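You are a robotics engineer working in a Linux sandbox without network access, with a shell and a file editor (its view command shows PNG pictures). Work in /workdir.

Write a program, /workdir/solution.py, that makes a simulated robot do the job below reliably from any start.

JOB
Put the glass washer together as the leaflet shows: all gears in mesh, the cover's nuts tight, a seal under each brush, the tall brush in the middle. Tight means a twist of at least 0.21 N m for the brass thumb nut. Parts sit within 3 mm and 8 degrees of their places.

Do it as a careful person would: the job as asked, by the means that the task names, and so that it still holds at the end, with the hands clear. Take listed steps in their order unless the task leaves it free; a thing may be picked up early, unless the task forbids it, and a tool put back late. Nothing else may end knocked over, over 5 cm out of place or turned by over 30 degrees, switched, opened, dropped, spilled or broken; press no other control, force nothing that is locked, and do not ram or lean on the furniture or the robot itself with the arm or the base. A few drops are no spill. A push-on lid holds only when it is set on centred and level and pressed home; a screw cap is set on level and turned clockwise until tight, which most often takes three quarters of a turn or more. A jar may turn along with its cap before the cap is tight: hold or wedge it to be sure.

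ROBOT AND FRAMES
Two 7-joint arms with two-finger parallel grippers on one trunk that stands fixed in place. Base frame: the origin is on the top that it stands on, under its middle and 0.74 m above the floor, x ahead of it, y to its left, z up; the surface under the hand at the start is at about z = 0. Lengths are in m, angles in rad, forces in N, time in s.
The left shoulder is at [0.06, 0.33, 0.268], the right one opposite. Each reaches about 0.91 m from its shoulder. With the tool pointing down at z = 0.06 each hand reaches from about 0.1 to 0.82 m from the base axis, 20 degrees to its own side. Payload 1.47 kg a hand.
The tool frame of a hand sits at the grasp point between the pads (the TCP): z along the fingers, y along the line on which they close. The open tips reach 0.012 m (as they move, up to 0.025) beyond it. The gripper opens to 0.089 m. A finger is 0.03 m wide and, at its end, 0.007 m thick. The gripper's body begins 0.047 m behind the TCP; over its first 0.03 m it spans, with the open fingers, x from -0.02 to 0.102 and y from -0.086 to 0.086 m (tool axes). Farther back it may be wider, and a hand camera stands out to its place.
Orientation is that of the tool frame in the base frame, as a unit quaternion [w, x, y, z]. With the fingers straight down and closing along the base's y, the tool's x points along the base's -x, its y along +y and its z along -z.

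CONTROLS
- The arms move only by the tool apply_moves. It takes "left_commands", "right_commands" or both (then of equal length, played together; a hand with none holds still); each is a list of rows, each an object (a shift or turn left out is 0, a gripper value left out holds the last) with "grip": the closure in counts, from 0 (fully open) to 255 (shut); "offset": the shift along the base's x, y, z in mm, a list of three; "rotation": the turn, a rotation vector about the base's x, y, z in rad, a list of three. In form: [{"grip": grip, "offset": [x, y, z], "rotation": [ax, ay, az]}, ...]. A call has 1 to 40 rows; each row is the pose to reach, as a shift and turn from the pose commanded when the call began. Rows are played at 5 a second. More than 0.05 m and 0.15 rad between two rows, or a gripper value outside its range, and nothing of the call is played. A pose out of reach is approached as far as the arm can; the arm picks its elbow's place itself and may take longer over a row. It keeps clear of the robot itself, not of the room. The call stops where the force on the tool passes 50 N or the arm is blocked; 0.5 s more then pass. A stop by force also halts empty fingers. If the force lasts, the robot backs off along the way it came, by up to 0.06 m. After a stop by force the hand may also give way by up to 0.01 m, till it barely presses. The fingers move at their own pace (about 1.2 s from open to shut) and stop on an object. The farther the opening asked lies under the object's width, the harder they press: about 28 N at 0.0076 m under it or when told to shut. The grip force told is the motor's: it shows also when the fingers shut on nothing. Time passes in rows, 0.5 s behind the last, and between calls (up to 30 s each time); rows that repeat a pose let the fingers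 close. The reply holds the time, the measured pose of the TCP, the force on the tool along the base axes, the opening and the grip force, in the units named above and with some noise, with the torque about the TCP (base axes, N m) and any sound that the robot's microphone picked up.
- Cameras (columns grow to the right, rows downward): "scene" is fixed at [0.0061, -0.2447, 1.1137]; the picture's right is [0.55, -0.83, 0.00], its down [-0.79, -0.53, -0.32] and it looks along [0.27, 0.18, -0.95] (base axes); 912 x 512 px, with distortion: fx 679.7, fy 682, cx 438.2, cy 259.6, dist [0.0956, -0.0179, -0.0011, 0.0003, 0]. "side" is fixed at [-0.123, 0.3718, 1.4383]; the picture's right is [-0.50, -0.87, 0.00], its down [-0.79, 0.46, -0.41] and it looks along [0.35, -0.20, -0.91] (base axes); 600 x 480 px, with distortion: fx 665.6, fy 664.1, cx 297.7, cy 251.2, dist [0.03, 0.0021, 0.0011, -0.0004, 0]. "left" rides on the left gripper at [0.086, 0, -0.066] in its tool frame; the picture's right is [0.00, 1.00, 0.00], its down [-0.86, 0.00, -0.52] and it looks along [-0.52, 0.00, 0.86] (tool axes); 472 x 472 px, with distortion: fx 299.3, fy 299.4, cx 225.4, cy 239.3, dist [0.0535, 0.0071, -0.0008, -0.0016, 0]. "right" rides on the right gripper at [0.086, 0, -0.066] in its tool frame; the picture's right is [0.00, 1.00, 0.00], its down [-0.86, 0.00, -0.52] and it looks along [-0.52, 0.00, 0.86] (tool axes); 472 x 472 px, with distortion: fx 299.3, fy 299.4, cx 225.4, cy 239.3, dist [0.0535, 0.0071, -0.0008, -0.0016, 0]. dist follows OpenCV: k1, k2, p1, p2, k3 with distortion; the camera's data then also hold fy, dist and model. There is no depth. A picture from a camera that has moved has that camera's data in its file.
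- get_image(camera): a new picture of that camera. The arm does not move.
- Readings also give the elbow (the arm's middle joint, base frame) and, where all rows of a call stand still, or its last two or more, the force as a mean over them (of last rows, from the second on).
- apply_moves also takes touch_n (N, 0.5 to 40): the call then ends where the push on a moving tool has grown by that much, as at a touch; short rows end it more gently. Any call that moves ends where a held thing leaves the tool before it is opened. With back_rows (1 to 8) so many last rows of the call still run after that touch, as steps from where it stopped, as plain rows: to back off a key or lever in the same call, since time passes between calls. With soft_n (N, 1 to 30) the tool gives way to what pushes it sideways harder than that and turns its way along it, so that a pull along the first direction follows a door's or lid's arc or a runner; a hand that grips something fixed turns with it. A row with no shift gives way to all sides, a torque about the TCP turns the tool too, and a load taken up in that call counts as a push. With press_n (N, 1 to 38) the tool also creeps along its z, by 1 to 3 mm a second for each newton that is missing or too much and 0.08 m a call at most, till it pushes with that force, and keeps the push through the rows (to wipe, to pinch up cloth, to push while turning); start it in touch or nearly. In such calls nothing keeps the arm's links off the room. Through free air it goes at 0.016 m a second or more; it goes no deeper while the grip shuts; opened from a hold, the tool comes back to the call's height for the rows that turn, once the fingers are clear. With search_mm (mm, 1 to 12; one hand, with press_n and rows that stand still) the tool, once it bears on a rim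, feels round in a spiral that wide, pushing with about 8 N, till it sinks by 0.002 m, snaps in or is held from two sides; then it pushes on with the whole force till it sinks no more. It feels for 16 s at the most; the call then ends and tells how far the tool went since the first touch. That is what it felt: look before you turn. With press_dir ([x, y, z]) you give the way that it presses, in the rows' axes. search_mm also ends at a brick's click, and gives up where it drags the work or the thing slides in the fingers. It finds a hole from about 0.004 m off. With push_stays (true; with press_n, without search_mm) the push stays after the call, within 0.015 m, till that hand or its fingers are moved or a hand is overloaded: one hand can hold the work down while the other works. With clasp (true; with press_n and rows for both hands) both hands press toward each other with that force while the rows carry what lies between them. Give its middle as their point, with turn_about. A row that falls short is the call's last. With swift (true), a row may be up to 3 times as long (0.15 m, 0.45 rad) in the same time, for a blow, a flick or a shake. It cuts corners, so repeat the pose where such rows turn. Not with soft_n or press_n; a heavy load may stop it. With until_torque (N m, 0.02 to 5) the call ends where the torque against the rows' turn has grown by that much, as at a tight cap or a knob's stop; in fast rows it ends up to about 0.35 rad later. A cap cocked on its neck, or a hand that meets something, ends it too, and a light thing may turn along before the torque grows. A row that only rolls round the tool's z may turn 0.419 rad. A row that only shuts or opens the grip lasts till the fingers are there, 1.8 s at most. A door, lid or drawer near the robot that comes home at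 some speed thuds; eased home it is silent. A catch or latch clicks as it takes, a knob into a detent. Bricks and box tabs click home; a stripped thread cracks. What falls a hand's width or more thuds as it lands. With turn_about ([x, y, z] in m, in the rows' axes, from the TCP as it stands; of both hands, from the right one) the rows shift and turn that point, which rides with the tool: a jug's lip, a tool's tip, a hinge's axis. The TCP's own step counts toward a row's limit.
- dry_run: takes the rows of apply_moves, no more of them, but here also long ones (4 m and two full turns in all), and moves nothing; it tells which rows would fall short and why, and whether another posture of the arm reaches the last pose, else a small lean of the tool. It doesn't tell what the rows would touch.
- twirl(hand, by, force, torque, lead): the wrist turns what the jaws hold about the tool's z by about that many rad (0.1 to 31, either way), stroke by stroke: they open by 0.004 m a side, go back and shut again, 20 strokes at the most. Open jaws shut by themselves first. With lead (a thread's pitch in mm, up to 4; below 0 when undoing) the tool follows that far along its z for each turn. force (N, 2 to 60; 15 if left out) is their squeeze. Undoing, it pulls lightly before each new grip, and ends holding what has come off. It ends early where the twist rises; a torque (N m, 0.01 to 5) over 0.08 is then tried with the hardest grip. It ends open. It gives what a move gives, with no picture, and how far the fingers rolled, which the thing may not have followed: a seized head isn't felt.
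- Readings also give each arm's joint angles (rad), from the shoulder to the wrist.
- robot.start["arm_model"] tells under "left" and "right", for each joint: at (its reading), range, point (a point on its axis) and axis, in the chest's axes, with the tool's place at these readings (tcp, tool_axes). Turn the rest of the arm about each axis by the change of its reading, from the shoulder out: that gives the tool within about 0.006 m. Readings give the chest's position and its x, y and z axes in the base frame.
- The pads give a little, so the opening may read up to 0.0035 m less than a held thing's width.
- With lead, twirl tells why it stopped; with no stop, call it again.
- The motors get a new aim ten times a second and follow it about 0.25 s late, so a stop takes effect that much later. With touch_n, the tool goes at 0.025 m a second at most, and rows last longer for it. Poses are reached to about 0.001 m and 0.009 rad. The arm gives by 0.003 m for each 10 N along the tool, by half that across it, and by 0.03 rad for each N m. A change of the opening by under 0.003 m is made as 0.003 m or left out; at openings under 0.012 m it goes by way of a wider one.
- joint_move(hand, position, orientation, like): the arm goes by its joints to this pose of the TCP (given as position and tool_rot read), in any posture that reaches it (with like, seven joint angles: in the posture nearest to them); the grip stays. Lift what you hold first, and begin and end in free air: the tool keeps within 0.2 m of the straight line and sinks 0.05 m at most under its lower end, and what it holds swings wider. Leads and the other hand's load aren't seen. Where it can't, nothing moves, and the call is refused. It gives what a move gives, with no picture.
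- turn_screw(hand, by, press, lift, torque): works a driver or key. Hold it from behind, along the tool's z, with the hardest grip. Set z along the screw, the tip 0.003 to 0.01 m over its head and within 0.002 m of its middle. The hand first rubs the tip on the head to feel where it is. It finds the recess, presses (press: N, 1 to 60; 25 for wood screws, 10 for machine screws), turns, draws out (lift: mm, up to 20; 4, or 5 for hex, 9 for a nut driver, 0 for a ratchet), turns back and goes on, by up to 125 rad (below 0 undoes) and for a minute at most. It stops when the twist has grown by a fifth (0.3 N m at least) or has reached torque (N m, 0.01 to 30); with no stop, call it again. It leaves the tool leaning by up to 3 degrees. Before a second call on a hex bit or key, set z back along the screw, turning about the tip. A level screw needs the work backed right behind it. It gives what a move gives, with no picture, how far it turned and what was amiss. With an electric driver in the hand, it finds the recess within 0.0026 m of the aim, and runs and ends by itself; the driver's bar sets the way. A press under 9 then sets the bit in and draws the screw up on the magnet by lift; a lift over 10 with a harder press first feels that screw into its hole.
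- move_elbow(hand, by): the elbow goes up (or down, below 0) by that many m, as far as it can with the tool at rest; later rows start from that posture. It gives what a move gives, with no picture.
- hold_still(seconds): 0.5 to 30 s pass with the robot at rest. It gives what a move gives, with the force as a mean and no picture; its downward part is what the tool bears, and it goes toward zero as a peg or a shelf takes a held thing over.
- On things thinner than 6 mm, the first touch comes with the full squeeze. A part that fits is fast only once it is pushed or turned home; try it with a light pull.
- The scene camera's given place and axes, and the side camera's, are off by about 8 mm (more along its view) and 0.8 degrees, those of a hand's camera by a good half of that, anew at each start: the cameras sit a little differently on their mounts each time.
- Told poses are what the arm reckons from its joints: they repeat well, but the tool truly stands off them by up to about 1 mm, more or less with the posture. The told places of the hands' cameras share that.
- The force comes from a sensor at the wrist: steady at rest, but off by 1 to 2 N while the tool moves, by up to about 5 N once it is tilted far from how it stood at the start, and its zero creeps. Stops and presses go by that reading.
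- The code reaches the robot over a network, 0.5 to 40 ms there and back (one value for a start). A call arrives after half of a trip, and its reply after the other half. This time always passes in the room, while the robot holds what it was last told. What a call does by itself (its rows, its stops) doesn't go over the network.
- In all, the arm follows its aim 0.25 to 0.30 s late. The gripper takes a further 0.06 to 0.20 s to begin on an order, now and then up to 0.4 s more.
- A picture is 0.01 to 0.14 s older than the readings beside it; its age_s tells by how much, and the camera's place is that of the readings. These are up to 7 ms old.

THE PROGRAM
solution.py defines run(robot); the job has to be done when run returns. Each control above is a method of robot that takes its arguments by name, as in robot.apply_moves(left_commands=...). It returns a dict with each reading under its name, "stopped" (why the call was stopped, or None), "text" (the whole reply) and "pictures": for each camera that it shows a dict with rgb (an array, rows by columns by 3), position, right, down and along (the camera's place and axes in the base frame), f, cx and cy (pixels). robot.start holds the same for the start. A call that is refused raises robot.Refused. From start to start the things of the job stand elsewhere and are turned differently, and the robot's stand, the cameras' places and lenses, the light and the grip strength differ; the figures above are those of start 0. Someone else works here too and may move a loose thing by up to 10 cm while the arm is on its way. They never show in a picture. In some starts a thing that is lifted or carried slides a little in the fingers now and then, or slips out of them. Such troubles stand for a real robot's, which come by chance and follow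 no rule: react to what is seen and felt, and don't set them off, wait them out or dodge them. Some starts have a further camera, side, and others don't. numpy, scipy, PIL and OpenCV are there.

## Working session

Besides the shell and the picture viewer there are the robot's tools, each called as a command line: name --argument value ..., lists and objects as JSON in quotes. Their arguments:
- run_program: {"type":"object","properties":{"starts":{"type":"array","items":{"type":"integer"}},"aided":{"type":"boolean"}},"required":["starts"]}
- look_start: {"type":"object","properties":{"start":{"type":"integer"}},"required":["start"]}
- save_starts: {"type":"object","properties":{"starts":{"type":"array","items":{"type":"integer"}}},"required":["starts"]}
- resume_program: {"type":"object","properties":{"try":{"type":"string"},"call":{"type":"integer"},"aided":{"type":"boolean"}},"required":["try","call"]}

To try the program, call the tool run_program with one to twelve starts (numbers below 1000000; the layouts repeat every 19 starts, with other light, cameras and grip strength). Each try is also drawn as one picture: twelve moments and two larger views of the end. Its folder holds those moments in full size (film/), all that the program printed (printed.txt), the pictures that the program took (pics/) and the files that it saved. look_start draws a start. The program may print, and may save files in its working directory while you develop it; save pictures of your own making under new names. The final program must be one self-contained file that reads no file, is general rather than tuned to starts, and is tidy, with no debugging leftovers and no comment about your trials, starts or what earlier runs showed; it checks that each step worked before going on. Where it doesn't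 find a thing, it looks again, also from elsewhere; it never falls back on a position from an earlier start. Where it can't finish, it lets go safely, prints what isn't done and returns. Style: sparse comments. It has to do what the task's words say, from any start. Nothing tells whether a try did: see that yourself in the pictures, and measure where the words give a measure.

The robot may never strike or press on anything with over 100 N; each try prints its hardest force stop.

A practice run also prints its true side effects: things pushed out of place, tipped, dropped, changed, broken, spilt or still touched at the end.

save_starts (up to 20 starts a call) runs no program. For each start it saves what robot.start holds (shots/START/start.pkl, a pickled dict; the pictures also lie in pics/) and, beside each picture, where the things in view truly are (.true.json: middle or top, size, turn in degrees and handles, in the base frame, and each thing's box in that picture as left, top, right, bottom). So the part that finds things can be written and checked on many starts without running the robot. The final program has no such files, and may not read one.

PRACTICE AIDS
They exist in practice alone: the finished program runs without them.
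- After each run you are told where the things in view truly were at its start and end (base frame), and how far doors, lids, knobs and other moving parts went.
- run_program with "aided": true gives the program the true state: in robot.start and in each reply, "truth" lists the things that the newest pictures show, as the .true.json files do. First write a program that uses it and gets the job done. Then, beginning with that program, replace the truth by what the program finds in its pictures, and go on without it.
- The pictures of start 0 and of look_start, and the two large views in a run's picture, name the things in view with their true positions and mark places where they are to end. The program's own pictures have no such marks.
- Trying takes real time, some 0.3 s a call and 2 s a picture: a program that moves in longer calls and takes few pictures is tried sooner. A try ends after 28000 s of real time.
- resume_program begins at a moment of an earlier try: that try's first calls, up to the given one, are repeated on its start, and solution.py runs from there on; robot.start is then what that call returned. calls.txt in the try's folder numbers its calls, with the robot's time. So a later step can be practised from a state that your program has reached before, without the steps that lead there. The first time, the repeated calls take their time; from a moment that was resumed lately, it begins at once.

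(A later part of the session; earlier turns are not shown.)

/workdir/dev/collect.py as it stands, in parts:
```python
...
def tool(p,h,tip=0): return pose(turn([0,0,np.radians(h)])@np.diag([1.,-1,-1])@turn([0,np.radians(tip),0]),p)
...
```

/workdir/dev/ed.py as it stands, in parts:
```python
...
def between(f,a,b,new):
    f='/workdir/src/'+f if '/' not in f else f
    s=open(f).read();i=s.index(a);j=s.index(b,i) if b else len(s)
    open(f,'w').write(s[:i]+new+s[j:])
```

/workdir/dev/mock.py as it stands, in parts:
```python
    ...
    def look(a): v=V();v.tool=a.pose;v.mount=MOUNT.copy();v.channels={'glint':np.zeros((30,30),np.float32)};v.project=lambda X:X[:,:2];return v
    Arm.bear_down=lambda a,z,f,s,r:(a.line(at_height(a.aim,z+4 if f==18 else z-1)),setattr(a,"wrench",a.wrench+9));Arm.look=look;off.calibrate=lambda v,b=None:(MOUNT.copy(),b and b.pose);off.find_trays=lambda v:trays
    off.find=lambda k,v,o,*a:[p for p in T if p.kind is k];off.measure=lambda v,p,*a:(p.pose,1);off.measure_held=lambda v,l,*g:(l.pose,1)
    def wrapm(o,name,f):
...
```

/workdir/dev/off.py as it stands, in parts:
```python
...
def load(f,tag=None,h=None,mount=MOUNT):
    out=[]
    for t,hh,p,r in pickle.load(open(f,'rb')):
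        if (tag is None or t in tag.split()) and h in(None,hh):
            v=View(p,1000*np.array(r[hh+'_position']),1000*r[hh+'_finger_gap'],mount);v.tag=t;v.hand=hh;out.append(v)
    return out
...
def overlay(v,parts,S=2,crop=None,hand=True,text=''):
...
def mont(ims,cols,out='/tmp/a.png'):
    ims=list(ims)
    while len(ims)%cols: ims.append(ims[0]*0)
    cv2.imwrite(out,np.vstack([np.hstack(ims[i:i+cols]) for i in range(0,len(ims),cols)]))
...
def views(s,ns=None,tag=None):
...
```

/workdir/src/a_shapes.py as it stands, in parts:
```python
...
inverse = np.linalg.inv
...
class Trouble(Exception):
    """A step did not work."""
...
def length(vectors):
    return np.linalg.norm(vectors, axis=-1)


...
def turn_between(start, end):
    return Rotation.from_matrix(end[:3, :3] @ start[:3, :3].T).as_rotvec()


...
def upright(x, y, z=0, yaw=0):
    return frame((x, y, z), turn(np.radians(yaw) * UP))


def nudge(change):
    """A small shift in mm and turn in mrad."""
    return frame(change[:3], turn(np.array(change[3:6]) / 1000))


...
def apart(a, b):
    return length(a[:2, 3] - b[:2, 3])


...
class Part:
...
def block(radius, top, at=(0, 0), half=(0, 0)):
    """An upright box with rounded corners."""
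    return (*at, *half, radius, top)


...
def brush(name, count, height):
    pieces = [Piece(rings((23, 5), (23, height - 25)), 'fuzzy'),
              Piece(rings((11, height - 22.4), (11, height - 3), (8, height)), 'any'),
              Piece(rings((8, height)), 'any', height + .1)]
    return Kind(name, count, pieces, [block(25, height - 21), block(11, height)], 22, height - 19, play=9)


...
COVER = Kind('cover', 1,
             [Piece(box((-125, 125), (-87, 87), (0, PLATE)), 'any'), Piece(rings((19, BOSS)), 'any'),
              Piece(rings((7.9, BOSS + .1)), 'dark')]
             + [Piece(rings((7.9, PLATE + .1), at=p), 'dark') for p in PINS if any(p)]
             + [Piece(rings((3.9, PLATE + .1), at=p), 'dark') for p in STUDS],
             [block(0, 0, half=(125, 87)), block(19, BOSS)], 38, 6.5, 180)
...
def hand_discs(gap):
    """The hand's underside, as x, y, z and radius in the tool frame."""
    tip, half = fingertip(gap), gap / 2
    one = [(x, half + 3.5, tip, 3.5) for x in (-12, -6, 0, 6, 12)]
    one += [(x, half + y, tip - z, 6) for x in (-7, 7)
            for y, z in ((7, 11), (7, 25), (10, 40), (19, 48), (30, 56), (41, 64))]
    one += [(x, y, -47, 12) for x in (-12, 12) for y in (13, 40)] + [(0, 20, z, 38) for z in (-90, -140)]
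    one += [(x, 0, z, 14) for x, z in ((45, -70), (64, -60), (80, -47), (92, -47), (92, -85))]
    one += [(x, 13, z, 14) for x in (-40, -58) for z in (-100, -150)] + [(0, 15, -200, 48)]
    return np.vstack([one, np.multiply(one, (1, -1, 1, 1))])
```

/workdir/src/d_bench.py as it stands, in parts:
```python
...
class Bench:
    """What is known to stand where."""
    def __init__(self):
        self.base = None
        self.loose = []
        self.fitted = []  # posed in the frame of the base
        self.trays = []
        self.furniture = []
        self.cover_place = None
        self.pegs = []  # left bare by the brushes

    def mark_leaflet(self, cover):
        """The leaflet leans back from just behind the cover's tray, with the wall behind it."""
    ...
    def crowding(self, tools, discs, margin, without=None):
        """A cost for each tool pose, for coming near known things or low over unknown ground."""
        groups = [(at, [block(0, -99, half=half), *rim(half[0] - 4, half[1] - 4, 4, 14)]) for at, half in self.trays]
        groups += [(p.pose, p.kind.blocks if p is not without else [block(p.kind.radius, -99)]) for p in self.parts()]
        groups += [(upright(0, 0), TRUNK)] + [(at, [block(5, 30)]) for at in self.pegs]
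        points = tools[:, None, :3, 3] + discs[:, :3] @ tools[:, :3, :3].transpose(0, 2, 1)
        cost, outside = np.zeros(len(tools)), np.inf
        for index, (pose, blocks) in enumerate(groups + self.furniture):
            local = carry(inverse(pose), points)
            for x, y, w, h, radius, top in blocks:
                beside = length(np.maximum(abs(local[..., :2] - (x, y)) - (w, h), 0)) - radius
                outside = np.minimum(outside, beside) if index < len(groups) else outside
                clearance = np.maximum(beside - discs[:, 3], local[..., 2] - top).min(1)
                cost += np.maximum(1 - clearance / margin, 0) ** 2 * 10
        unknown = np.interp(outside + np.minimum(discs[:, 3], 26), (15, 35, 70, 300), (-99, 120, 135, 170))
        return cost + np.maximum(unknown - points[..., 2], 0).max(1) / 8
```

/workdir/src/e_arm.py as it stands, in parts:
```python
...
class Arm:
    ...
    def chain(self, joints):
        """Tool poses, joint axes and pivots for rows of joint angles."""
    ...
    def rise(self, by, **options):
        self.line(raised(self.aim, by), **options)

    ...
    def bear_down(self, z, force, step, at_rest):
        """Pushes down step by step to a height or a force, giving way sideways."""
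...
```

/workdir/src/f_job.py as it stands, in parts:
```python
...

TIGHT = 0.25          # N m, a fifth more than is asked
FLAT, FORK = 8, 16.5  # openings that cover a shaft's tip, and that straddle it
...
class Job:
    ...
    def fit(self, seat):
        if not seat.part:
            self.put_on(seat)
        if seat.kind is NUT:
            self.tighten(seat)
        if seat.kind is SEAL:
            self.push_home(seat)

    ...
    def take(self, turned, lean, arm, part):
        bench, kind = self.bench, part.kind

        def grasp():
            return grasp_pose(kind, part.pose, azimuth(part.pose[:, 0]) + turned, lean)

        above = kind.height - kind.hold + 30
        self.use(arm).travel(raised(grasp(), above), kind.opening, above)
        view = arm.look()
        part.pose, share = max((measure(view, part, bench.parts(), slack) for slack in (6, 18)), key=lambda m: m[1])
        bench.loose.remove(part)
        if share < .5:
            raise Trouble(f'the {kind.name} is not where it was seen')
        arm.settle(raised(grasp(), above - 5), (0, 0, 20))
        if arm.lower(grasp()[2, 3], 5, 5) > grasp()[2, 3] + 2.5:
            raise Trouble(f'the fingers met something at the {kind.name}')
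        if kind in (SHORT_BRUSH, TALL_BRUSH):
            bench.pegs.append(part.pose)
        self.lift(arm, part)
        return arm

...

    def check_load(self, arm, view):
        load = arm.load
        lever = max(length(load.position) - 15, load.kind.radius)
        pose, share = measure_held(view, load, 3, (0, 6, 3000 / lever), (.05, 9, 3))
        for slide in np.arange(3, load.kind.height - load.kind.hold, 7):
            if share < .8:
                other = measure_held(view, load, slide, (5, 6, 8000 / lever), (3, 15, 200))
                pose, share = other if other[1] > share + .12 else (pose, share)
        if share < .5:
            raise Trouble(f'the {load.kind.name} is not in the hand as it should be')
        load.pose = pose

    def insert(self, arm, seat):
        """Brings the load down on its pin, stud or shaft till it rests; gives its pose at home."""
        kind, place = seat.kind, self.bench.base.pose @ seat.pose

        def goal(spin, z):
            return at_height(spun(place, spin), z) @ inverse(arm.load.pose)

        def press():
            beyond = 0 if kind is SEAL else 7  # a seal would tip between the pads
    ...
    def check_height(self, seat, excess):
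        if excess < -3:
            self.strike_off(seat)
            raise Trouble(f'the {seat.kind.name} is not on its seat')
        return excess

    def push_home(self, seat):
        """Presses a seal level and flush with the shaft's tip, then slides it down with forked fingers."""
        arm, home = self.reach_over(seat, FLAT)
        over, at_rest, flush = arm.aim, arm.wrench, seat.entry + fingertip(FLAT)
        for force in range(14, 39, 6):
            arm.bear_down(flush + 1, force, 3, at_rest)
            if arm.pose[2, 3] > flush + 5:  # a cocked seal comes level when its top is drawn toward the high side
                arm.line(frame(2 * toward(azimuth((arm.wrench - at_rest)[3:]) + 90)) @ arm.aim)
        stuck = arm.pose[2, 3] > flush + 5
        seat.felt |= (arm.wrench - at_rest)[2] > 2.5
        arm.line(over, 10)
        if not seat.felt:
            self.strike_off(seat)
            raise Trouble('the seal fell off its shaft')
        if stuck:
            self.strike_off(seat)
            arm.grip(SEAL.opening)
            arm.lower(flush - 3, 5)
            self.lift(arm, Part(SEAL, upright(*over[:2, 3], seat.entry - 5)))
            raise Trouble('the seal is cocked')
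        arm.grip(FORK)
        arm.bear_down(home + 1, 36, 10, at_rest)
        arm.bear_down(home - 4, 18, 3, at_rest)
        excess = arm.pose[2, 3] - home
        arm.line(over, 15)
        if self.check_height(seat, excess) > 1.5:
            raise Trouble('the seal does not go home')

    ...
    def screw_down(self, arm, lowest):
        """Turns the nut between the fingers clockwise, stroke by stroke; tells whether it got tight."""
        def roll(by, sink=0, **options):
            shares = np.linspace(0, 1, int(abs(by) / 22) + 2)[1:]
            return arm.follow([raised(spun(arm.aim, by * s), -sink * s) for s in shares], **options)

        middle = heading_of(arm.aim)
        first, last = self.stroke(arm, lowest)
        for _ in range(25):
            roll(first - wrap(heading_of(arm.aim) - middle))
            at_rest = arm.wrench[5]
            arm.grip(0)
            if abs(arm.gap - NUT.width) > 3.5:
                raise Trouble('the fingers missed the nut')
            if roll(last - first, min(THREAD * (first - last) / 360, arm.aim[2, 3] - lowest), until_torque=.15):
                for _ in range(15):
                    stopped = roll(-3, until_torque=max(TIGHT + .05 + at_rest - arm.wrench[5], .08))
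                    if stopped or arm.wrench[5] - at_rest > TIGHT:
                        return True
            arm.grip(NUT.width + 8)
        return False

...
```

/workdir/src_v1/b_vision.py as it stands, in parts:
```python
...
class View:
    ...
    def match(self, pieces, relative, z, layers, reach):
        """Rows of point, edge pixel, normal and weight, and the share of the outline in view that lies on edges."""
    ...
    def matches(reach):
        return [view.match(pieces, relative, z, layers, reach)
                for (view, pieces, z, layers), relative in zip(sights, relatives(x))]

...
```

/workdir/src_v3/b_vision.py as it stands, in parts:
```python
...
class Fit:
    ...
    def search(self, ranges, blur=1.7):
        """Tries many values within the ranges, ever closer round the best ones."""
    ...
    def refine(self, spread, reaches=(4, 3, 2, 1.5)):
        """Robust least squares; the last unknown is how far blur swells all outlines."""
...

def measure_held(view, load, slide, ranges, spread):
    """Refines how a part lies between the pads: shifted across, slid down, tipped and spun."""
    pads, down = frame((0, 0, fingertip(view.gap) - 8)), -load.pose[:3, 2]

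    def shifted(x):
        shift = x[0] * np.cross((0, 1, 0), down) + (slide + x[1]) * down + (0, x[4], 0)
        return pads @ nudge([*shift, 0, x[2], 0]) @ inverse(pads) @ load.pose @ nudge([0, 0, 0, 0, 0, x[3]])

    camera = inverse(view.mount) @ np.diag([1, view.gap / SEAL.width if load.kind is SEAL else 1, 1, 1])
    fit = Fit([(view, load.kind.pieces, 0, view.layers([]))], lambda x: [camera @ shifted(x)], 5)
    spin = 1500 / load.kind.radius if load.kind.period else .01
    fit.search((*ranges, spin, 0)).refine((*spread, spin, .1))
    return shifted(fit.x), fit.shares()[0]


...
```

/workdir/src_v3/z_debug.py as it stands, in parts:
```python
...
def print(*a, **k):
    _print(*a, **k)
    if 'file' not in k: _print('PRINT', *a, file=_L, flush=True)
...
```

```bash
cd /workdir; cp -r src src_v4; cd dev; ./e <<'E'
sub('a_shapes.py',
"""    one += [(x, y, -47, 12) for x in (-12, 12) for y in (13, 40)] + [(0, 20, z, 38) for z in (-90, -140)]
    one += [(x, 0, z, 14) for x, z in""",
"""    one += [(1, 24, -47, 26), (21, 44, -47, 6), (-18, 44, -47, 6), (0, 20, -90, 38), (0, 20, -140, 38)]
    one += [(x, 0, z, 13) for x, z in""",
"[block(25, height - 21)","[block(26, height - 21)")
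sub('d_bench.py',
"""        self.pegs = []  # left bare by the brushes
""","""        self.pegs = []  # left bare by the brushes
        self.snags = []  # tool poses in which the hand met something
""",
"""        unknown = np.interp(""","""        for snag in self.snags:
            cost += np.maximum(15 - length((tools - snag)[:, :2, 3]) - 80 * length((tools - snag)[:, :3, 0]), 0)
        unknown = np.interp(""")
sub('f_job.py',
"""            raise Trouble(f'the fingers met something at the {kind.name}')""",
"""            bench.snags.append(arm.aim)
            raise Trouble(f'the hand met something at the {kind.name}')""",
"""        arm.bear_down(home - 4, 18, 3, at_rest)
""","""        arm.rise(-2.5)
""",
"if excess < -3:","if excess < -2.2:",
"TIGHT = 0.25          # N m, a fifth more than is asked","TIGHT = 0.21          # N m",
"""                for _ in range(15):
                    stopped = roll(-3, until_torque=max(TIGHT + .05 + at_rest - arm.wrench[5], .08))
                    if stopped or arm.wrench[5] - at_rest > TIGHT:
""","""                for twist in at_rest + TIGHT * np.linspace(1.45, 1.15, 20):  # weak fingers slip before the most
                    if roll(-3, until_torque=max(twist + .03 - arm.wrench[5], .08)) or arm.wrench[5] > twist:
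""")
E
W=190 ./sb.sh 71 'pinion does' 32 3; W=190 ./sb.sh 87 'not in the hand' 16 12
```

```text
56 96.8 r fetch/take [279.5 -233.2 74.9] h-23.2/0.0 gap 52.8 g 0.1 F [-0.1 -0.5 -0.7] 
 MEASURE 57 pinion slack 6 [279.85 -233.78 5. ] moved [0.06 -0.18] 0.25 share 0.85
 MEASURE 57 pinion slack 18 [279.85 -233.78 5. ] moved [0.06 -0.18] 0.26 share 0.85
58 97.9 r fetch/take/settle [280.4 -233.7 69.8] h-22.6/0.0 gap 52.8 g 0.1 F [0.2 -0.3 -0.6] 
59 100.1 r fetch/take/lower [280.5 -233.7 31.2] h-22.7/-0.1 gap 52.8 g 0.0 F [0. 0.1 -0.5] st 3 
60 102.0 r fetch/take/lift/grip [279.9 -233.6 31.3] h-22.7/0.0 gap 43.7 g 27.2 F [0.2 -0.4 -0.7] st 4 
61 103.8 r fetch/take/lift/rise [279.5 -233.8 101.3] h-22.6/-0.1 gap 43.7 g 26.9 F [-0.1 -0.5 -0.6] 
62 104.8 r insert/travel [280. -234.1 110. ] h-22.7/0.0 gap 43.7 g 26.9 F [0.2 -0.5 -1.1] 
63 106.9 r insert/travel [332.2 56.7 131.7] h71.2/-0.0 gap 42.9 g 24.8 F [0.3 -0.5 -0.6] 
64 107.9 r insert [332.1 56.2 131.8] h71.1/-0.0 gap 42.9 g 25.1 F [0. -0.3 -0.7] 
 HELD 65 pinion [0.01 0.01 -3.08] [-0. 0. -3.] share 0.34
 HELD 65 pinion [-1.45 0.13 -8.91] [-0. -55. 8.] share 0.65
 HELD 65 pinion [-7.55 0.14 6.54] [-0. -0. 30.] share 0.39
 MEASURE 65 base slack 1.5 [293.58 146.24 0. ] moved [0.17 -0.31] -0.03 share 0.81
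66 109.2 r insert/settle [331.8 57. 90.5] h71.1/2.9 gap 42.9 g 24.5 F [0. -0.3 -0.5] 
67 111.1 r insert/lower [331.7 56.9 81.7] h71.1/2.9 gap 42.9 g 24.7 F [-0.4 -1.1 -0.1]STOP6
68 113.8 r insert/feel_for_hole [331.6 55.3 74.4] h71.4/2.7 gap 42.9 g 24.9 F [0.1 -0.5 0.7]STOP2: it sank and bears again, or is held from two sides; the commanded pose is now th
69 115.0 r insert/lower [331.7 55.1 74.4] h71.4/2.7 gap 42.9 g 24.4 F [-0.1 -1. 0.8]STOP4
70 116.6 r insert/rise [331.3 55.5 122.5] h71.4/2.8 gap 42.9 g 24.7 F [-0.2 -0.3 -0.7] 
71 117.7 r insert [331.2 55.5 122.3] h71.4/2.8 gap 42.9 g 24.7 F [-0.2 -0.3 -0.8] 
 HELD 72 pinion [0.03 -0.05 -0.23] [0. 3. -9.] share 0.75
 HELD 72 pinion [2.4 -0.08 -1.99] [0. 66. -9.] share 0.90
 MEASURE 72 base slack 1.5 [293.62 146.46 0. ] moved [0.21 -0.09] -0.04 share 0.81
73 119.0 r insert/settle [331.6 55.9 89.2] h70.7/0.0 gap 42.9 g 24.6 F [0.1 -0.4 -0.5] 
74 121.2 r insert/lower [331.9 56.1 73.6] h70.9/-0.3 gap 42.9 g 24.3 F [-0.5 -1.5 1.4]STOP8
75 122.8 r insert/rise [331.4 55.9 121. ] h70.9/-0.2 gap 42.9 g 24.6 F [0.2 -0.7 -1.1] 
76 123.8 r insert [331.3 55.7 120.5] h70.9/-0.3 gap 42.9 g 24.4 F [0. -0.6 -1.1] 
 HELD 77 pinion [0. -0.02 -0.03] [0. -1. 1.] share 0.90
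 MEASURE 77 base slack 1.5 [293.52 146.28 0. ] moved [0.11 -0.27] -0.04 share 0.79
78 125.1 r insert/settle [331.8 55.8 88.4] h70.8/-0.3 gap 42.9 g 24.6 F [0.4 -0.8 -0.7] 
79 127.4 r insert/lower [331.8 56. 73.8] h70.9/-0.3 gap 42.9 g 24.7 F [0.3 -0.7 0. ]STOP9
80 128.9 r insert/rise [331.5 55.8 120.6] h70.9/-0.2 gap 42.9 g 24.7 F [-0.2 -0.4 -1. ] 
PRINT Setback: the pinion does not go on
81 130.0 r recover/let_go/set_down/travel [331.3 55.1 129.9] h70.9/-0.3 gap 42.9 g 24.7 F [0.5 -0.9 -0.6] 
82 131.9 r recover/let_go/set_down/travel [282.6 -233.6 129.1] h-22.5/-0.6 gap 42.9 g 24.5 F [0.2 -0.5 -0.7] 
83 132.8 r recover/let_go/set_down/travel [282.4 -233.3 59.9] h-22.6/-0.6 gap 42.9 g 24.0 F [-0.3 -0.7 -1.2] 
 MEASURE 111 gear slack 6 [323.9 -281.5 5. ] moved [-0.36 -0.68] 0.17 share 0.78
 MEASURE 111 gear slack 18 [323.9 -281.5 5. ] moved [-0.36 -0.68] 0.17 share 0.78
112 174.6 r fetch/take/settle [324.1 -281.7 140.5] h1.5/-0.1 gap 33.6 g 0.0 F [0.2 0.5 0.5] 
113 177.6 r fetch/take/lower [324.1 -281.5 79.9] h1.5/-0.2 gap 33.6 g 0.1 F [0.4 0.7 0.4] 
114 179.0 r fetch/take/lift/grip [324.2 -281.5 79.9] h1.5/-0.2 gap 14.1 g 27.4 F [0.2 0.6 0.4] 
115 180.8 r fetch/take/lift/rise [323.9 -281.5 150.2] h1.5/-0.1 gap 14.1 g 28.4 F [0.2 0.5 -0.2] 
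116 182.1 r insert/travel [323.7 -281.4 210.5] h1.5/-0.1 gap 14.1 g 28.1 F [0.4 0.5 0.1] 
117 184.7 r insert/travel [406.8 53.2 208.9] h60.3/-0.2 gap 13.7 g 28.0 F [0.3 0.1 -0.2] 
118 186.3 r insert/travel [406.2 54.5 185.4] h60.3/-0.2 gap 13.7 g 27.6 F [0.4 0.2 0. ] 
119 187.3 r insert [406.2 54.4 185.3] h60.3/-0.2 gap 13.7 g 27.9 F [0.4 -0.1 -0.1] 
 HELD 120 gear [-0.4 0.01 -2.96] [0. -6. 54.] share 0.39
 HELD 120 gear [-6.73 0.02 5.37] [0. 0. 18.] share 0.49
 HELD 120 gear [-8.25 0.07 5.84] [-1. -78. 34.] share 0.43
 HELD 120 gear [-13.14 0.01 12.5 ] [-5. -145. 68.] share 0.44
 HELD 120 gear [-14.76 -0.03 24.79] [-1. -173. 12.] share 0.33
 HELD 120 gear [-11.38 -0.1 27.12] [-1. -162. 16.] share 0.39
PRINT Setback: the gear is not in the hand as it should be
121 189.5 r recover/let_go/set_down/travel [406.4 54.1 230. ] h60.3/-0.2 gap 13.7 g 28.3 F [0.5 0.4 -0.6] 
122 191.8 r recover/let_go/set_down/travel [365.6 -199.2 229.9] h20.7/1.4 gap 13.7 g 27.8 F [0.3 0.3 0.1] 
123 194.9 r recover/let_go/set_down/travel [257.8 -340.4 228.8] h-28.4/-0.2 gap 13.7 g 28.1 F [0.5 0.6 -0.1] st 8 
124 196.6 r recover/let_go/set_down/travel [257.7 -340.7 120. ] h-28.4/-0.1 gap 13.7 g 27.7 F [-0.1 0.5 0.1] st 4 
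125 200.2 r recover/let_go/set_down/lower [258.3 -340.6 84.8] h-28.4/-0.2 gap 13.7 g 27.8 F [0.2 1. 1.5] st 23 STOP14
126 201.4 r recover/let_go/grip [258.3 -340.6 84.8] h-28.4/-0.2 gap 23.6 g 0.0 F [0.5 0.3 0.8] st 23 
127 203.2 r recover/let_go/rise [257.3 -340.6 195.4] h-28.4/-0.1 gap 23.6 g 0.1 F [0.5 0.4 0.5] 
128 205.7 r recover/track_washer/overview/use/park/travel [389. -330.3 230. ] h0.2/-0.1 gap 23.6 g 0.0 F [0.3 0.6 0.3] 
129 208.5 l recover/track_washer/overview/travel [385.8 13.3 285.4] h0.1/10.2 gap 30.0 g 0.1 F [-0.3 0.3 -0.4] 
130 211.1 l recover/track_washer/overview/travel [385.8 13.3 285.4] h0.1/10.2 gap 88.7 g 0.0 F [-0.2 0.3 -0.4] 
131 212.1 l recover/track_washer/overview [385.8 13.3 285.4] h0.1/10.2 gap 88.7 g 0.0 F [-0.2 0.3 -0.4] 
 MEASURE 132 base slack 1.5 [366.87 12.67 0. ] moved [0.32 -0.08] 0.03 share 0.76
```

```bash
cd /workdir/dev; ./py <<'E'
ims=[]
for s,n in ((71,65),(87,120)):
    v=views(s,[n])[n];ims.append(overlay(v,[Part(v.load.kind,v.tool@v.load.pose)],S=2))
mont(ims,2)
E
cat ../runs/0{10,12,13,19,21}_*/log.txt | grep HELD | sed -E 's/ +/ /g' | awk '{k=$2" "$3; if(k==p) n++; else {if(n>0)print s; n=0; s=""}; s=s"|"substr($0,6,70); p=k}' | cut -c1-330 | grep -v seal | head -40
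```

```text
| 61 pinion [ 0.02 0.01 -0.39] [-0. 2. -2.] share 0.89| 61 pinion [ 0.56 0.02 -0.78] [-0. 17. -2.] share 0.91
| 79 gear [ 0.06 -0.01 -0.12] [1. 1. 2.] share 0.89| 79 gear [ 0.09 -0.01 -0.18] [1. 0. 3.] share 0.90
| 99 gear [ 0.03 0.06 -0.3 ] [0. 0. 1.] share 0.90| 99 gear [ 0.1 0.06 -0.41] [ 0. -1. 1.] share 0.90
| 117 gear [ 0.12 0.01 -0.1 ] [-0. 2. -1.] share 0.90| 117 gear [ 0.17 0.02 -0.14] [-0. 3. -1.] share 0.91
| 137 gear [ 0.08 0.01 -0.23] [-0. 1. -2.] share 0.87| 137 gear [ 0.13 0. -0.26] [-0. 2. -2.] share 0.88
| 155 gear [ 0.02 -0.09 0.85] [ 0. 0. 96.] share 0.91| 155 gear [-2.21 -0.03 1.43] [ -0. -17. 39.] share 0.57
| 174 cover [-0.38 -0.06 0.31] [-0. -8. 1.] share 0.72| 174 cover [-0.43 -0.01 0.51] [0. 1. 1.] share 0.84
| 192 nut [-0.01 -0.01 -0.5 ] [ 0. 1. -0.] share 0.89| 192 nut [-1.35 -0.04 0.8 ] [ 0. -1. -0.] share 0.91
| 259 nut [-0. -0.02 -0.48] [-0. 2. 0.] share 0.91| 259 nut [-1.47 -0.05 0.98] [-0. 0. 0.] share 0.91
| 61 pinion [ 0.02 -0.01 -0.16] [-0. 1. -0.] share 0.86| 61 pinion [ 0.92 -0.02 -0.88] [-0. 9. -2.] share 0.89
| 81 gear [-0.27 -0.02 0.27] [ 0. -5. 0.] share 0.89| 81 gear [-0.37 -0.02 0.41] [-0. -1. -0.] share 0.87
| 98 gear [-0.03 -0.07 -0.49] [-0. -0. -2.] share 0.87| 98 gear [-0.12 -0.07 -0.27] [-0. 4. -1.] share 0.87
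| 118 gear [ 0.2 0.03 -0.24] [-0. 3. 1.] share 0.93| 118 gear [ 0.21 0.03 -0.18] [0. 6. 1.] share 0.93
| 137 gear [ 0.1 -0.12 -0.48] [-0. 2. -1.] share 0.87| 137 gear [ 0.1 -0.12 -0.4 ] [-0. 4. -1.] share 0.87
| 155 gear [ 0.19 0.04 -0.23] [-0. 3. 3.] share 0.92| 155 gear [ 0.19 0.04 -0.17] [0. 5. 3.] share 0.92
| 174 cover [-0.05 0.09 0.3 ] [ 0. -4. -5.] share 0.72| 174 cover [-0.35 0.04 0.47] [-0. -4. 1.] share 0.93
| 192 nut [ 0.01 -0.01 -0.11] [0. 2. 0.] share 0.92| 192 nut [-0.87 -0.02 0.7 ] [-0. 2. -0.] share 0.90
| 419 nut [ 0. -0.02 -0.33] [-0. 2. 0.] share 0.88| 419 nut [-1.22 -0.02 0.73] [ 0. -0. -0.] share 0.86
| 76 pinion [ 0.02 -0.04 -0.12] [ 0. 1. -3.] share 0.92| 76 pinion [ 0.59 -0.02 -0.62] [-0. 12. -2.] share 0.94
| 94 gear [-0.13 -0. -0.32] [-1. -2. -4.] share 0.91| 94 gear [-0.23 -0.01 -0.05] [-1. 3. -4.] share 0.89
| 114 gear [ 0.09 0.06 -0.45] [-0. 2. -2.] share 0.91| 114 gear [ 0.08 0.06 -0.39] [-0. 3. -2.] share 0.91
| 132 gear [ 0.02 -0.06 -0.68] [ 0. 0. -4.] share 0.88| 132 gear [-0.27 -0.06 -0.04] [-0. 9. -4.] share 0.88
| 152 gear [ 0.51 -0.05 3.47] [ 0. 8. 52.] share 0.79| 152 gear [ 1.54 -0.01 2.02] [ 1. 23. 53.] share 0.89
| 171 gear [ 0.13 -0. -0.3 ] [-0. 2. -2.] share 0.90| 171 gear [ 0.05 -0.01 -0. ] [-0. 7. -2.] share 0.90
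| 192 cover [0.16 0.09 0.01] [-0. -2. -7.] share 0.75| 192 cover [ 0.49 0.05 -0.31] [-0. -1. -1.] share 0.86
| 212 nut [-0. -0.04 -0.47] [-0. 1. 0.] share 0.91| 212 nut [-0.97 -0.08 0.51] [ 0. -0. -0.] share 0.91
| 282 nut [-0. -0.05 -0.18] [-0. 1. 0.] share 0.87| 282 nut [-0.89 -0.08 0.68] [-0. -3. 0.] share 0.87
| 62 pinion [ 0.01 -0.01 -0.15] [0. 0. 3.] share 0.91| 62 pinion [ 1.12 -0.05 -1.12] [0. 7. 3.] share 0.94
| 82 gear [-0.03 0.04 -0.7 ] [ 0. -0. 1.] share 0.88| 82 gear [-0.07 0.04 -0.6 ] [0. 2. 1.] share 0.88
| 100 gear [-0.02 0.12 -0.93] [-0. -0. -1.] share 0.85| 100 gear [-0.04 0.12 -0.77] [-0. 4. -1.] share 0.85
| 119 gear [-0.42 0.05 -0.37] [-0. -7. -1.] share 0.78| 119 gear [-0.61 0.05 -0.02] [-1. -1. -1.] share 0.81
| 137 gear [ 0.37 -0.09 -0.4 ] [-0. 6. -1.] share 0.87| 137 gear [ 0.66 -0.11 -0.86] [-0. 2. -2.] share 0.87
| 156 gear [-0.09 -0.07 -0.4 ] [ 0. -2. 0.] share 0.84| 156 gear [-0.12 -0.06 -0.32] [ 0. -0. 0.] share 0.83
| 177 cover [-0.1 0.06 -0.06] [ 0. -3. 1.] share 0.89| 177 cover [-0.12 0.05 -0.02] [ 0. -3. 1.] share 0.89
| 197 nut [-0.01 -0. -0.57] [-0. 0. -0.] share 0.91| 197 nut [-1.26 0.03 0.56] [-0. -7. 0.] share 0.90
| 283 nut [-0.01 0.01 -0.46] [0. 1. 0.] share 0.89| 283 nut [-1.51 0.03 0.9 ] [-0. -7. 0.] share 0.89
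| 290 nut [-0. -0.03 -2.05] [-0. -1. -0.] share 0.58| 290 nut [-2.25 -0.05 -0.64] [ 0. -105. -0.] share 0.90
| 297 nut [-0.01 -0.01 0.05] [ 0. -0. -0.] share 0.89| 297 nut [-0.27 -0.01 0.25] [ 0. -5. -0.] share 0.90
| 65 pinion [ 0.02 -0.03 -0.34] [-0. 1. -1.] share 0.89| 65 pinion [ 1.21 -0.06 -1.35] [-0. 21. -1.] share 0.92
| 86 gear [ 0.12 -0.02 -0.23] [-1. 2. -3.] share 0.89| 86 gear [ 0.18 -0.02 -0.3 ] [-1. 3. -3.] share 0.90
```

View /tmp/a.png

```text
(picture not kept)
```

```bash
cd /workdir/dev; ./py <<'E'
import re
from collections import defaultdict
n=0
for d in sorted(glob.glob('/workdir/runs/01[239]_*')+glob.glob('/workdir/runs/021_*')):
    G=defaultdict(list)
    try: L=open(d+'/log.txt')
    except: continue
    for l in L:
        m=re.match(r'  HELD (\d+) (.*?) \[(.*?)\] \[(.*?)\] share (\S+)',l)
        if m: G[int(m[1]),m[2]].append((float(m[5]),np.array(m[3].split(),float),np.array(m[4].split(),float)))
    for k,v in G.items():
        n+=1
        b=max(v,key=lambda x:x[0])
        if (b[0]<.7 or length(b[1])>3 or abs(b[2]).max()>30) and (k[1]!='seal' or '/02' in d or '/019' in d): print(d[14:],k,len(v),v[0][0],b[0],b[1],b[2])
print(n)
E
```

```text
012_start38 (155, 'gear') 2 0.91 0.91 [ 0.02 -0.09  0.85] [ 0.  0. 96.]
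012_start41 (152, 'gear') 2 0.79 0.89 [ 1.54 -0.01  2.02] [ 1. 23. 53.]
012_start42 (290, 'nut') 2 0.58 0.9 [-2.25 -0.05 -0.64] [   0. -105.   -0.]
012_start44 (124, 'gear') 2 0.89 0.89 [-0.03  0.    1.03] [-0. -1. 36.]
012_start44 (146, 'gear') 2 0.9 0.9 [-0.03 -0.02  1.34] [ -0.  -1. -36.]
012_start44 (177, 'gear') 2 0.67 0.91 [-2.74 -0.01 -0.45] [  0. -54. -13.]
012_start44 (188, 'gear') 2 0.65 0.93 [-2.85 -0.04 -0.55] [  1. -55. -10.]
012_start44 (231, 'gear') 2 0.62 0.89 [-2.88 -0.07 -0.62] [  0. -59. -18.]
012_start44 (242, 'gear') 2 0.67 0.94 [-2.69 -0.05 -0.4 ] [  1. -48. -12.]
012_start52 (211, 'nut') 2 0.39 0.69 [-2.72 -0.03 -3.91] [   0. -253.   -0.]
013_start42 (530, 'short brush') 2 0.57 0.61 [-0.21 -0.03 -8.51] [   0. -105.   -0.]
013_start42 (580, 'tall brush') 2 0.72 0.73 [2.32 0.05 3.39] [ 0. 31. -0.]
013_start43 (612, 'short brush') 2 0.59 0.64 [ 4.99 -0.01 -8.61] [  0. -52.  -0.]
013_start44 (92, 'gear') 2 0.93 0.93 [ 0.32 -0.09  0.12] [ -0.   5. -55.]
013_start44 (112, 'gear') 2 0.35 0.51 [-3.26 -0.05 20.29] [  -2. -100.   32.]
013_start44 (124, 'gear') 2 0.32 0.85 [-6.67 -0.08  5.3 ] [-3. -5. 33.]
013_start44 (607, 'short brush') 2 0.52 0.57 [ -1.35  -0.   -10.53] [   0. -123.    0.]
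013_start44 (612, 'short brush') 2 0.46 0.51 [ 0.27  0.01 -1.42] [  -0. -112.   -0.]
013_start44 (636, 'short brush') 2 0.29 0.48 [  1.58   0.01 -12.73] [ -0. -83.  -0.]
013_start44 (717, 'tall brush') 2 0.71 0.76 [-5.78  0.03 -7.83] [  0. -69.  -0.]
013_start45 (81, 'gear') 2 0.91 0.91 [0.23 0.02 0.09] [ 1.  4. 89.]
013_start45 (101, 'gear') 2 0.9 0.9 [ 0.39  0.01 -0.41] [ 0.  7. 86.]
013_start52 (665, 'tall brush') 2 0.75 0.78 [3.63 0.02 4.21] [-0. 40.  0.]
019_start57 (501, 'seal') 2 0.67 0.69 [ 1.67 -0.03 -1.52] [ 0. 74. -0.]
019_start61 (119, 'gear') 6 0.72 0.81 [ 0.05 -0.02  1.75] [ -3. -68.  -5.]
019_start61 (126, 'gear') 2 0.61 0.85 [-2.01  0.2  -1.14] [  1. -88.   3.]
019_start61 (203, 'cover') 1 0.85 0.85 [0.01 0.07 3.59] [  0.  -4. -11.]
019_start61 (502, 'seal') 2 0.25 0.25 [-0.01 -0.02  7.31] [-0. -0.  0.]
019_start62 (182, 'cover') 1 0.83 0.83 [0.07 0.05 4.12] [ -0.  -2. -11.]
019_start63 (176, 'gear') 2 0.43 0.92 [-4.12  0.06 -0.27] [  1. -74. -27.]
019_start63 (569, 'seal') 2 0.67 0.68 [ 1.8  -0.06 -1.16] [ 0. 63. -0.]
019_start64 (138, 'gear') 1 0.95 0.95 [-0.1   0.05  0.93] [-0. -1. 39.]
019_start65 (92, 'gear') 1 0.87 0.87 [1.82 0.04 4.15] [-15.  10. -52.]
019_start65 (552, 'seal') 2 0.67 0.72 [ 2.08  0.02 -1.23] [ 0. 56. -0.]
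021_start71 (65, 'pinion') 3 0.34 0.65 [-1.45  0.13 -8.91] [ -0. -55.   8.]
021_start71 (72, 'pinion') 2 0.75 0.9 [ 2.4  -0.08 -1.99] [ 0. 66. -9.]
021_start71 (149, 'gear') 1 0.86 0.86 [ 0.52 -0.08  8.3 ] [ 0.  8. 62.]
021_start71 (665, 'short brush') 1 0.9 0.9 [ 1.81 -0.03  6.11] [0. 1. 0.]
021_start75 (576, 'short brush') 1 0.83 0.83 [ 1.32 -0.21  5.19] [-0. -1. -0.]
021_start80 (82, 'gear') 1 0.81 0.81 [ 1.07 -0.1   1.34] [ 9. 11. 33.]
021_start80 (491, 'seal') 2 0.69 0.71 [ 1.7   0.05 -1.3 ] [-0. 64.  0.]
021_start87 (101, 'gear') 1 0.93 0.93 [ 1.34 -0.06  4.76] [-1.  1. -3.]
021_start87 (120, 'gear') 6 0.39 0.49 [-6.73  0.02  5.37] [ 0.  0. 18.]
650
```

```bash
cd /workdir/dev; grep -E "STOCK|MEASURE.*gear slack 6" ../runs/021_start71/log.txt | head -9 | cut -c1-420; grep -E "^6[1-4] " -A1 ../runs/021_start71/log.txt | cut -c1-230;  ./py <<'E'
import re
v=views(71,[57])[57]
class R: start=pickle.load(open(f'/workdir/shots/{71%19}/start.pkl','rb'))
a=Arm(R,'right',Bench())
Q={}
for l in open('/workdir/runs/021_start71/log.txt'):
    m=re.match(r'(6[23]) .* q \[(.*?)\]',l)
    if m: Q[int(m[1])]=np.array(m[2].split(),float)
T=a.chain(np.linspace(Q[62],Q[63],12))[0]
for t in T:
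    print(t[:3,3].round(),[(p.kind.name[:2],round(apart(p.pose,t))) for p in v.parts if apart(p.pose,t)<70 and p.kind.height>50])
E
```

```text
  STOCK None ta(419,-241,5) sh(420,-41,5) sh(205,385,5) ge(279,-48,5) ge(189,-48,5) ge(279,-141,5) ge(189,-233,5) ge(188,-141,5) co(365,477,5) pi(279,-233,5) nu(419,-169,5) nu(420,-113,5) se(349,-140,5) se(349,-250,5) se(349,-195,5) se(349,-31,5) se(349,-85,5)
  STOCK None ta(419,-241,5) sh(420,-41,5) sh(205,385,5) ge(279,-48,5) ge(189,-48,5) ge(279,-141,5) ge(189,-233,5) ge(188,-141,5) co(365,477,5) pi(279,-233,5) nu(419,-169,5) nu(420,-113,5) se(349,-140,5) se(349,-250,5) se(349,-195,5) se(349,-31,5) se(349,-85,5) sh(206,478,5) sh(19,455,0)
  STOCK None ta(419,-241,5) sh(420,-41,5) sh(205,385,5) ge(279,-48,5) ge(189,-48,5) ge(279,-141,5) ge(189,-233,5) ge(188,-141,5) co(365,477,5) nu(419,-169,5) nu(420,-113,5) se(349,-140,5) se(349,-250,5) se(349,-195,5) se(349,-31,5) se(349,-85,5) sh(206,478,5) sh(19,455,0) pi(283,-234,4)
  MEASURE 117 gear slack 6 [ 189.52 -234.03    5.  ] moved [ 0.   -0.54] -0.05 share 0.88
  MEASURE 140 gear slack 6 [ 279.61 -141.36    5.  ] moved [0.56 0.21] -0.39 share 0.81
  MEASURE 159 gear slack 6 [ 189.68 -141.03    5.  ] moved [0.75 0.35] 0.05 share 0.80
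  STOCK None ta(419,-241,5) sh(420,-41,5) sh(205,385,5) ge(279,-48,5) ge(189,-48,5) co(365,477,5) nu(419,-169,5) nu(420,-113,5) se(349,-140,5) se(349,-250,5) se(349,-195,5) se(349,-31,5) se(349,-85,5) sh(206,478,5) sh(19,455,0) ge(188,-140,5)
  MEASURE 178 gear slack 6 [ 188.69 -140.84    5.  ] moved [-0.26 -0.17] -0.01 share 0.79
  MEASURE 196 gear slack 6 [189.87 -48.45   5.  ] moved [ 0.7  -0.11] -0.16 share 0.79
61 103.8 (193) r fit/put_on/fetch/take/lift/rise [ 279.5 -233.8  101.3] h-22.6/-0.1 gap 43.7 g 26.9 F [-0.1 -0.5 -0.6] M 0.00 q [-0.1  -0.74  0.62  2.97  0.53  0.89  0.42] st 0  
  ROUTE hazard 4.5 stops 2 [ 0.96  0.13 -0.    2.18 -0.    0.83 -0.28]
62 104.8 (195) r fit/put_on/insert/travel [ 280.  -234.1  110. ] h-22.7/0.0 gap 43.7 g 26.9 F [ 0.2 -0.5 -1.1] M 0.00 q [-0.1  -0.77  0.6   2.96  0.52  0.93  0.42] st 0  
63 106.9 (197) r fit/put_on/insert/travel [332.2  56.7 131.7] h71.2/-0.0 gap 42.9 g 24.8 F [ 0.3 -0.5 -0.6] M 0.00 q [ 0.88  0.14  0.08  2.17 -0.01  0.83 -0.28] st 0  
64 107.9 (199) r fit/put_on/insert [332.1  56.2 131.8] h71.1/-0.0 gap 42.9 g 25.1 F [ 0.  -0.3 -0.7] M 0.00 q [ 0.88  0.13  0.08  2.17 -0.01  0.84 -0.28] st 0  
  HELD 65 pinion [ 0.01  0.01 -3.08] [-0.  0. -3.] share 0.34
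[ 278. -233.  109.] []
[ 286. -203.  121.] [('ge', 62)]
[ 292. -174.  132.] [('ge', 35)]
[ 298. -146.  142.] [('ge', 19)]
[ 304. -119.  150.] [('ge', 34)]
[309. -92. 155.] [('ge', 53), ('ge', 58)]
[314. -67. 158.] [('ge', 39)]
[319. -41. 158.] [('ge', 40)]
[324. -16. 155.] [('ge', 54)]
[328.   9. 149.] []
[331.  34. 141.] []
[332.  59. 131.] []
```

```bash
cd /workdir/dev; ./e <<'E'
between('f_job.py','    def check_load','    def insert','''    def check_load(self, arm, view):
        pose, share = find_held(view, arm.load)
        if share < .5:
            raise Trouble(f'the {arm.load.kind.name} is not in the hand as it should be')
        arm.load.pose = pose

''')
sub('b_vision.py','def measure_held(view, load, slide, ranges, spread):','def measure_held(view, load, slide, spin, ranges, spread):',
"""        return pads @ nudge([*shift, 0, x[2], 0]) @ inverse(pads) @ load.pose @ nudge([0, 0, 0, 0, 0, x[3]])
""","""        return pads @ nudge([*shift, 0, x[2], 0]) @ inverse(pads) @ load.pose @ upright(0, 0, 0, spin + x[3])
""",
"""    spin = 1500 / load.kind.radius if load.kind.period else .01
    fit.search((*ranges, spin, 0)).refine((*spread, spin, .1))
""","""    twist = 90 / load.kind.radius if load.kind.period else .001
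    fit.search((*ranges, twist, 0)).refine((*spread, twist, .1))
""")
open('/workdir/src/c_find.py','a').write('''

def find_held(view, load):
    """The pose of a part in the hand, where it may have slid or spun, and how well it matches."""
    kind = load.kind
    lever = max(length(load.position) - 15, kind.radius)
    pose, share = measure_held(view, load, 3, 0, (0, 6, 3000 / lever), (.05, 9, 3))
    spins = np.arange(0, min(kind.period / 2, 20) + 1, 200 / kind.radius)
    for slide, spin in sorted(product(np.arange(-11, kind.height - kind.hold, 7), {*spins, *-spins}), key=length):
        if share < (.8 if slide > 0 and not spin else .66):
            other = measure_held(view, load, slide, spin, (5, 6, 8000 / lever), (3, 15, 200))
            pose, share = other if other[1] > share + .12 else (pose, share)
    return pose, share
''')
sub('/workdir/dev/mock.py','off.measure_held=lambda v,l,*g:(l.pose,1)','off.measure_held=lambda v,l,*g:(l.pose,1)',"z+4 if f==18 else z-1","z+1.5 if f==36 else z-1")
E
./py <<'E'
for s,n in ((71,65),(87,120),(61,119),(63,176),(61,502),(57,501),(71,149),(61,203)):
    v=views(s,[n])[n];t=time.time();p,sh=find_held(v,v.load);print(s,n,v.load.kind.name,(p-v.load.pose)[:3,3],(1000*turn_between(v.load.pose,p)).round(),round(sh,2),round(time.time()-t,1))
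v=views(62,[182])[182];p0=find_held(v,v.load)[0]
for sp,sl in((7,0),(-13,5),(18,-9)):
    t=time.time();p,sh=find_held(v,Part(COVER,p0@upright(0,0,sl,sp)));print((p-p0)[:3,3],(1000*turn_between(p0,p)).round(),round(sh,2),round(time.time()-t,1))
E
export OMP_NUM_THREADS=1 OPENBLAS_NUM_THREADS=1; (timeout 500 python mock.py 11 14 16 1 4 2>&1 | cut -c1-400) & (timeout 500 python mock.py 0 2 3 5 6 2>&1 | cut -c1-400); wait
```

```text
71 65 pinion [-0.79  0.09 -9.47] [ -0. -34.   6.] 0.81 0.2
87 120 gear [ 0.12 -0.13  1.47] [  1.   7. 161.] 0.86 0.3
61 119 gear [0.64 0.01 0.13] [ -3. -56.  -5.] 0.86 0.2
63 176 gear [-4.12  0.06 -0.27] [  1. -74. -27.] 0.92 0.1
61 502 seal [  6.36   0.07 -19.71] [ -0. 700.  -0.] 0.41 0.2
11 27s [490. 556.] 690 599 (8, 'r', '-', array([ 430., -365.,  215.]), array([ 0.5, -0.4, -0.5,  2.4, -0.2,  1.1, -2.6])) st130..-130 rNU(464,-305)h-55/0:14 st130..-130 rSE(392,-169)h-178/0:11 rSE(397,-389)h56/15:18
14 23s [542. 488.] 793 490 (2, 'r', '-', array([425., -81., 244.]), array([ 0.6, -0.1, -0. ,  2.1,  0. ,  1.1,  1.2])) st130..-130 rNU(419,-168)h-55/0:16 st130..-130 rSE(350,-31)h-45/0:14 rSE(349,-251)h39/0:27
16 24s [497. 548.] 534 706 (25, 'r', '-', array([ 330., -266.,  215.]), array([ 0.5, -0.7, -0.2,  2.7, -0.1,  1.2, -2.4])) st130..-130 rNU(469,-418)h-55/0:16 st130..-130 rSE(399,-501)h54/15:18
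1 26s [629. 559.] 649 603 (25, 'r', '-', array([ 376., -269.,  215.]), array([ 0.6, -0.5, -0.4,  2.5, -0.2,  1.1, -2.3])) st130..-130 rNU(469,-288)h-50/0:15 st130..-130 rSE(387,-158)h150/0:12 rSE(408,-377)h65/15:18
4 26s [490. 557.] 593 663 (0, 'r', 'cover', array([ 379., -108.,  212.]), array([ 0.6, -0. , -0. ,  2.1, -0. ,  1.4, -0. ])) st130..-130 rNU(407,-374)h-125/0:16 st130..-130 rSE(336,-456)h59/15:19
0 26s [501. 537.] 663 610 (8, 'r', '-', array([ 430., -305.,  215.]), array([ 0.6, -0.4, -0.5,  2.4, -0.2,  1.1, -2.4])) st130..-130 rNU(460,-321)h-60/0:15 st130..-130 rSE(388,-402)h53/15:18
2 25s [490. 555.] 622 603 (19, 'r', '-', array([ 394., -243.,  215.]), array([ 0.7, -0.4, -0.4,  2.5, -0.2,  1.1, -2.3])) st90..-130 rNU(477,-300)h-55/0:15 st130..-130 rSE(412,-387)h58/15:18
3 29s [512. 493.] 746 503 (4, 'r', 'nut', array([ 519., -123.,  171.]), array([ 0.7,  0.2, -0.3,  2. ,  0.1,  1. ,  1.5])) st130..-130 rNU(522,-194)h65/-15:17 st130..-130 rSE(460,-281)h59/15:18 rTA(528,-266)h30/40:14
5 24s [501. 602.] 530 702 (2, 'r', 'tall brush', array([278., -71., 252.]), array([ 0.9, -1. ,  0. ,  3. , -0.1,  0.4,  0.2])) st130..-130 rNU(501,-381)h-50/0:14 st130..-130 rSE(416,-253)h151/0:13 rSE(442,-471)h61/15:18 rTA(510,-452)h0/40:11
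6 25s [545. 490.] 783 490 (11, 'l', '-', array([330., 245., 215.]), array([ 0.6, -0.7, -0.3,  2.6, -0.2,  1.2, -2.3])) st130..-130 rNU(466,-169)h-55/0:16 st130..-130 rSE(397,-252)h60/15:21Traceback (most recent call last):
  File "/workdir/dev/_t9575.py", line 3, in <module>
    v=views(s,[n])[n];t=time.time();p,sh=find_held(v,v.load);print(s,n,v.load.kind.name,(p-v.load.pose)[:3,3],(1000*turn_between(v.load.pose,p)).round(),round(sh,2),round(time.time()-t,1))
      ~~~~~~~~~~~~^^^
KeyError: 501
```

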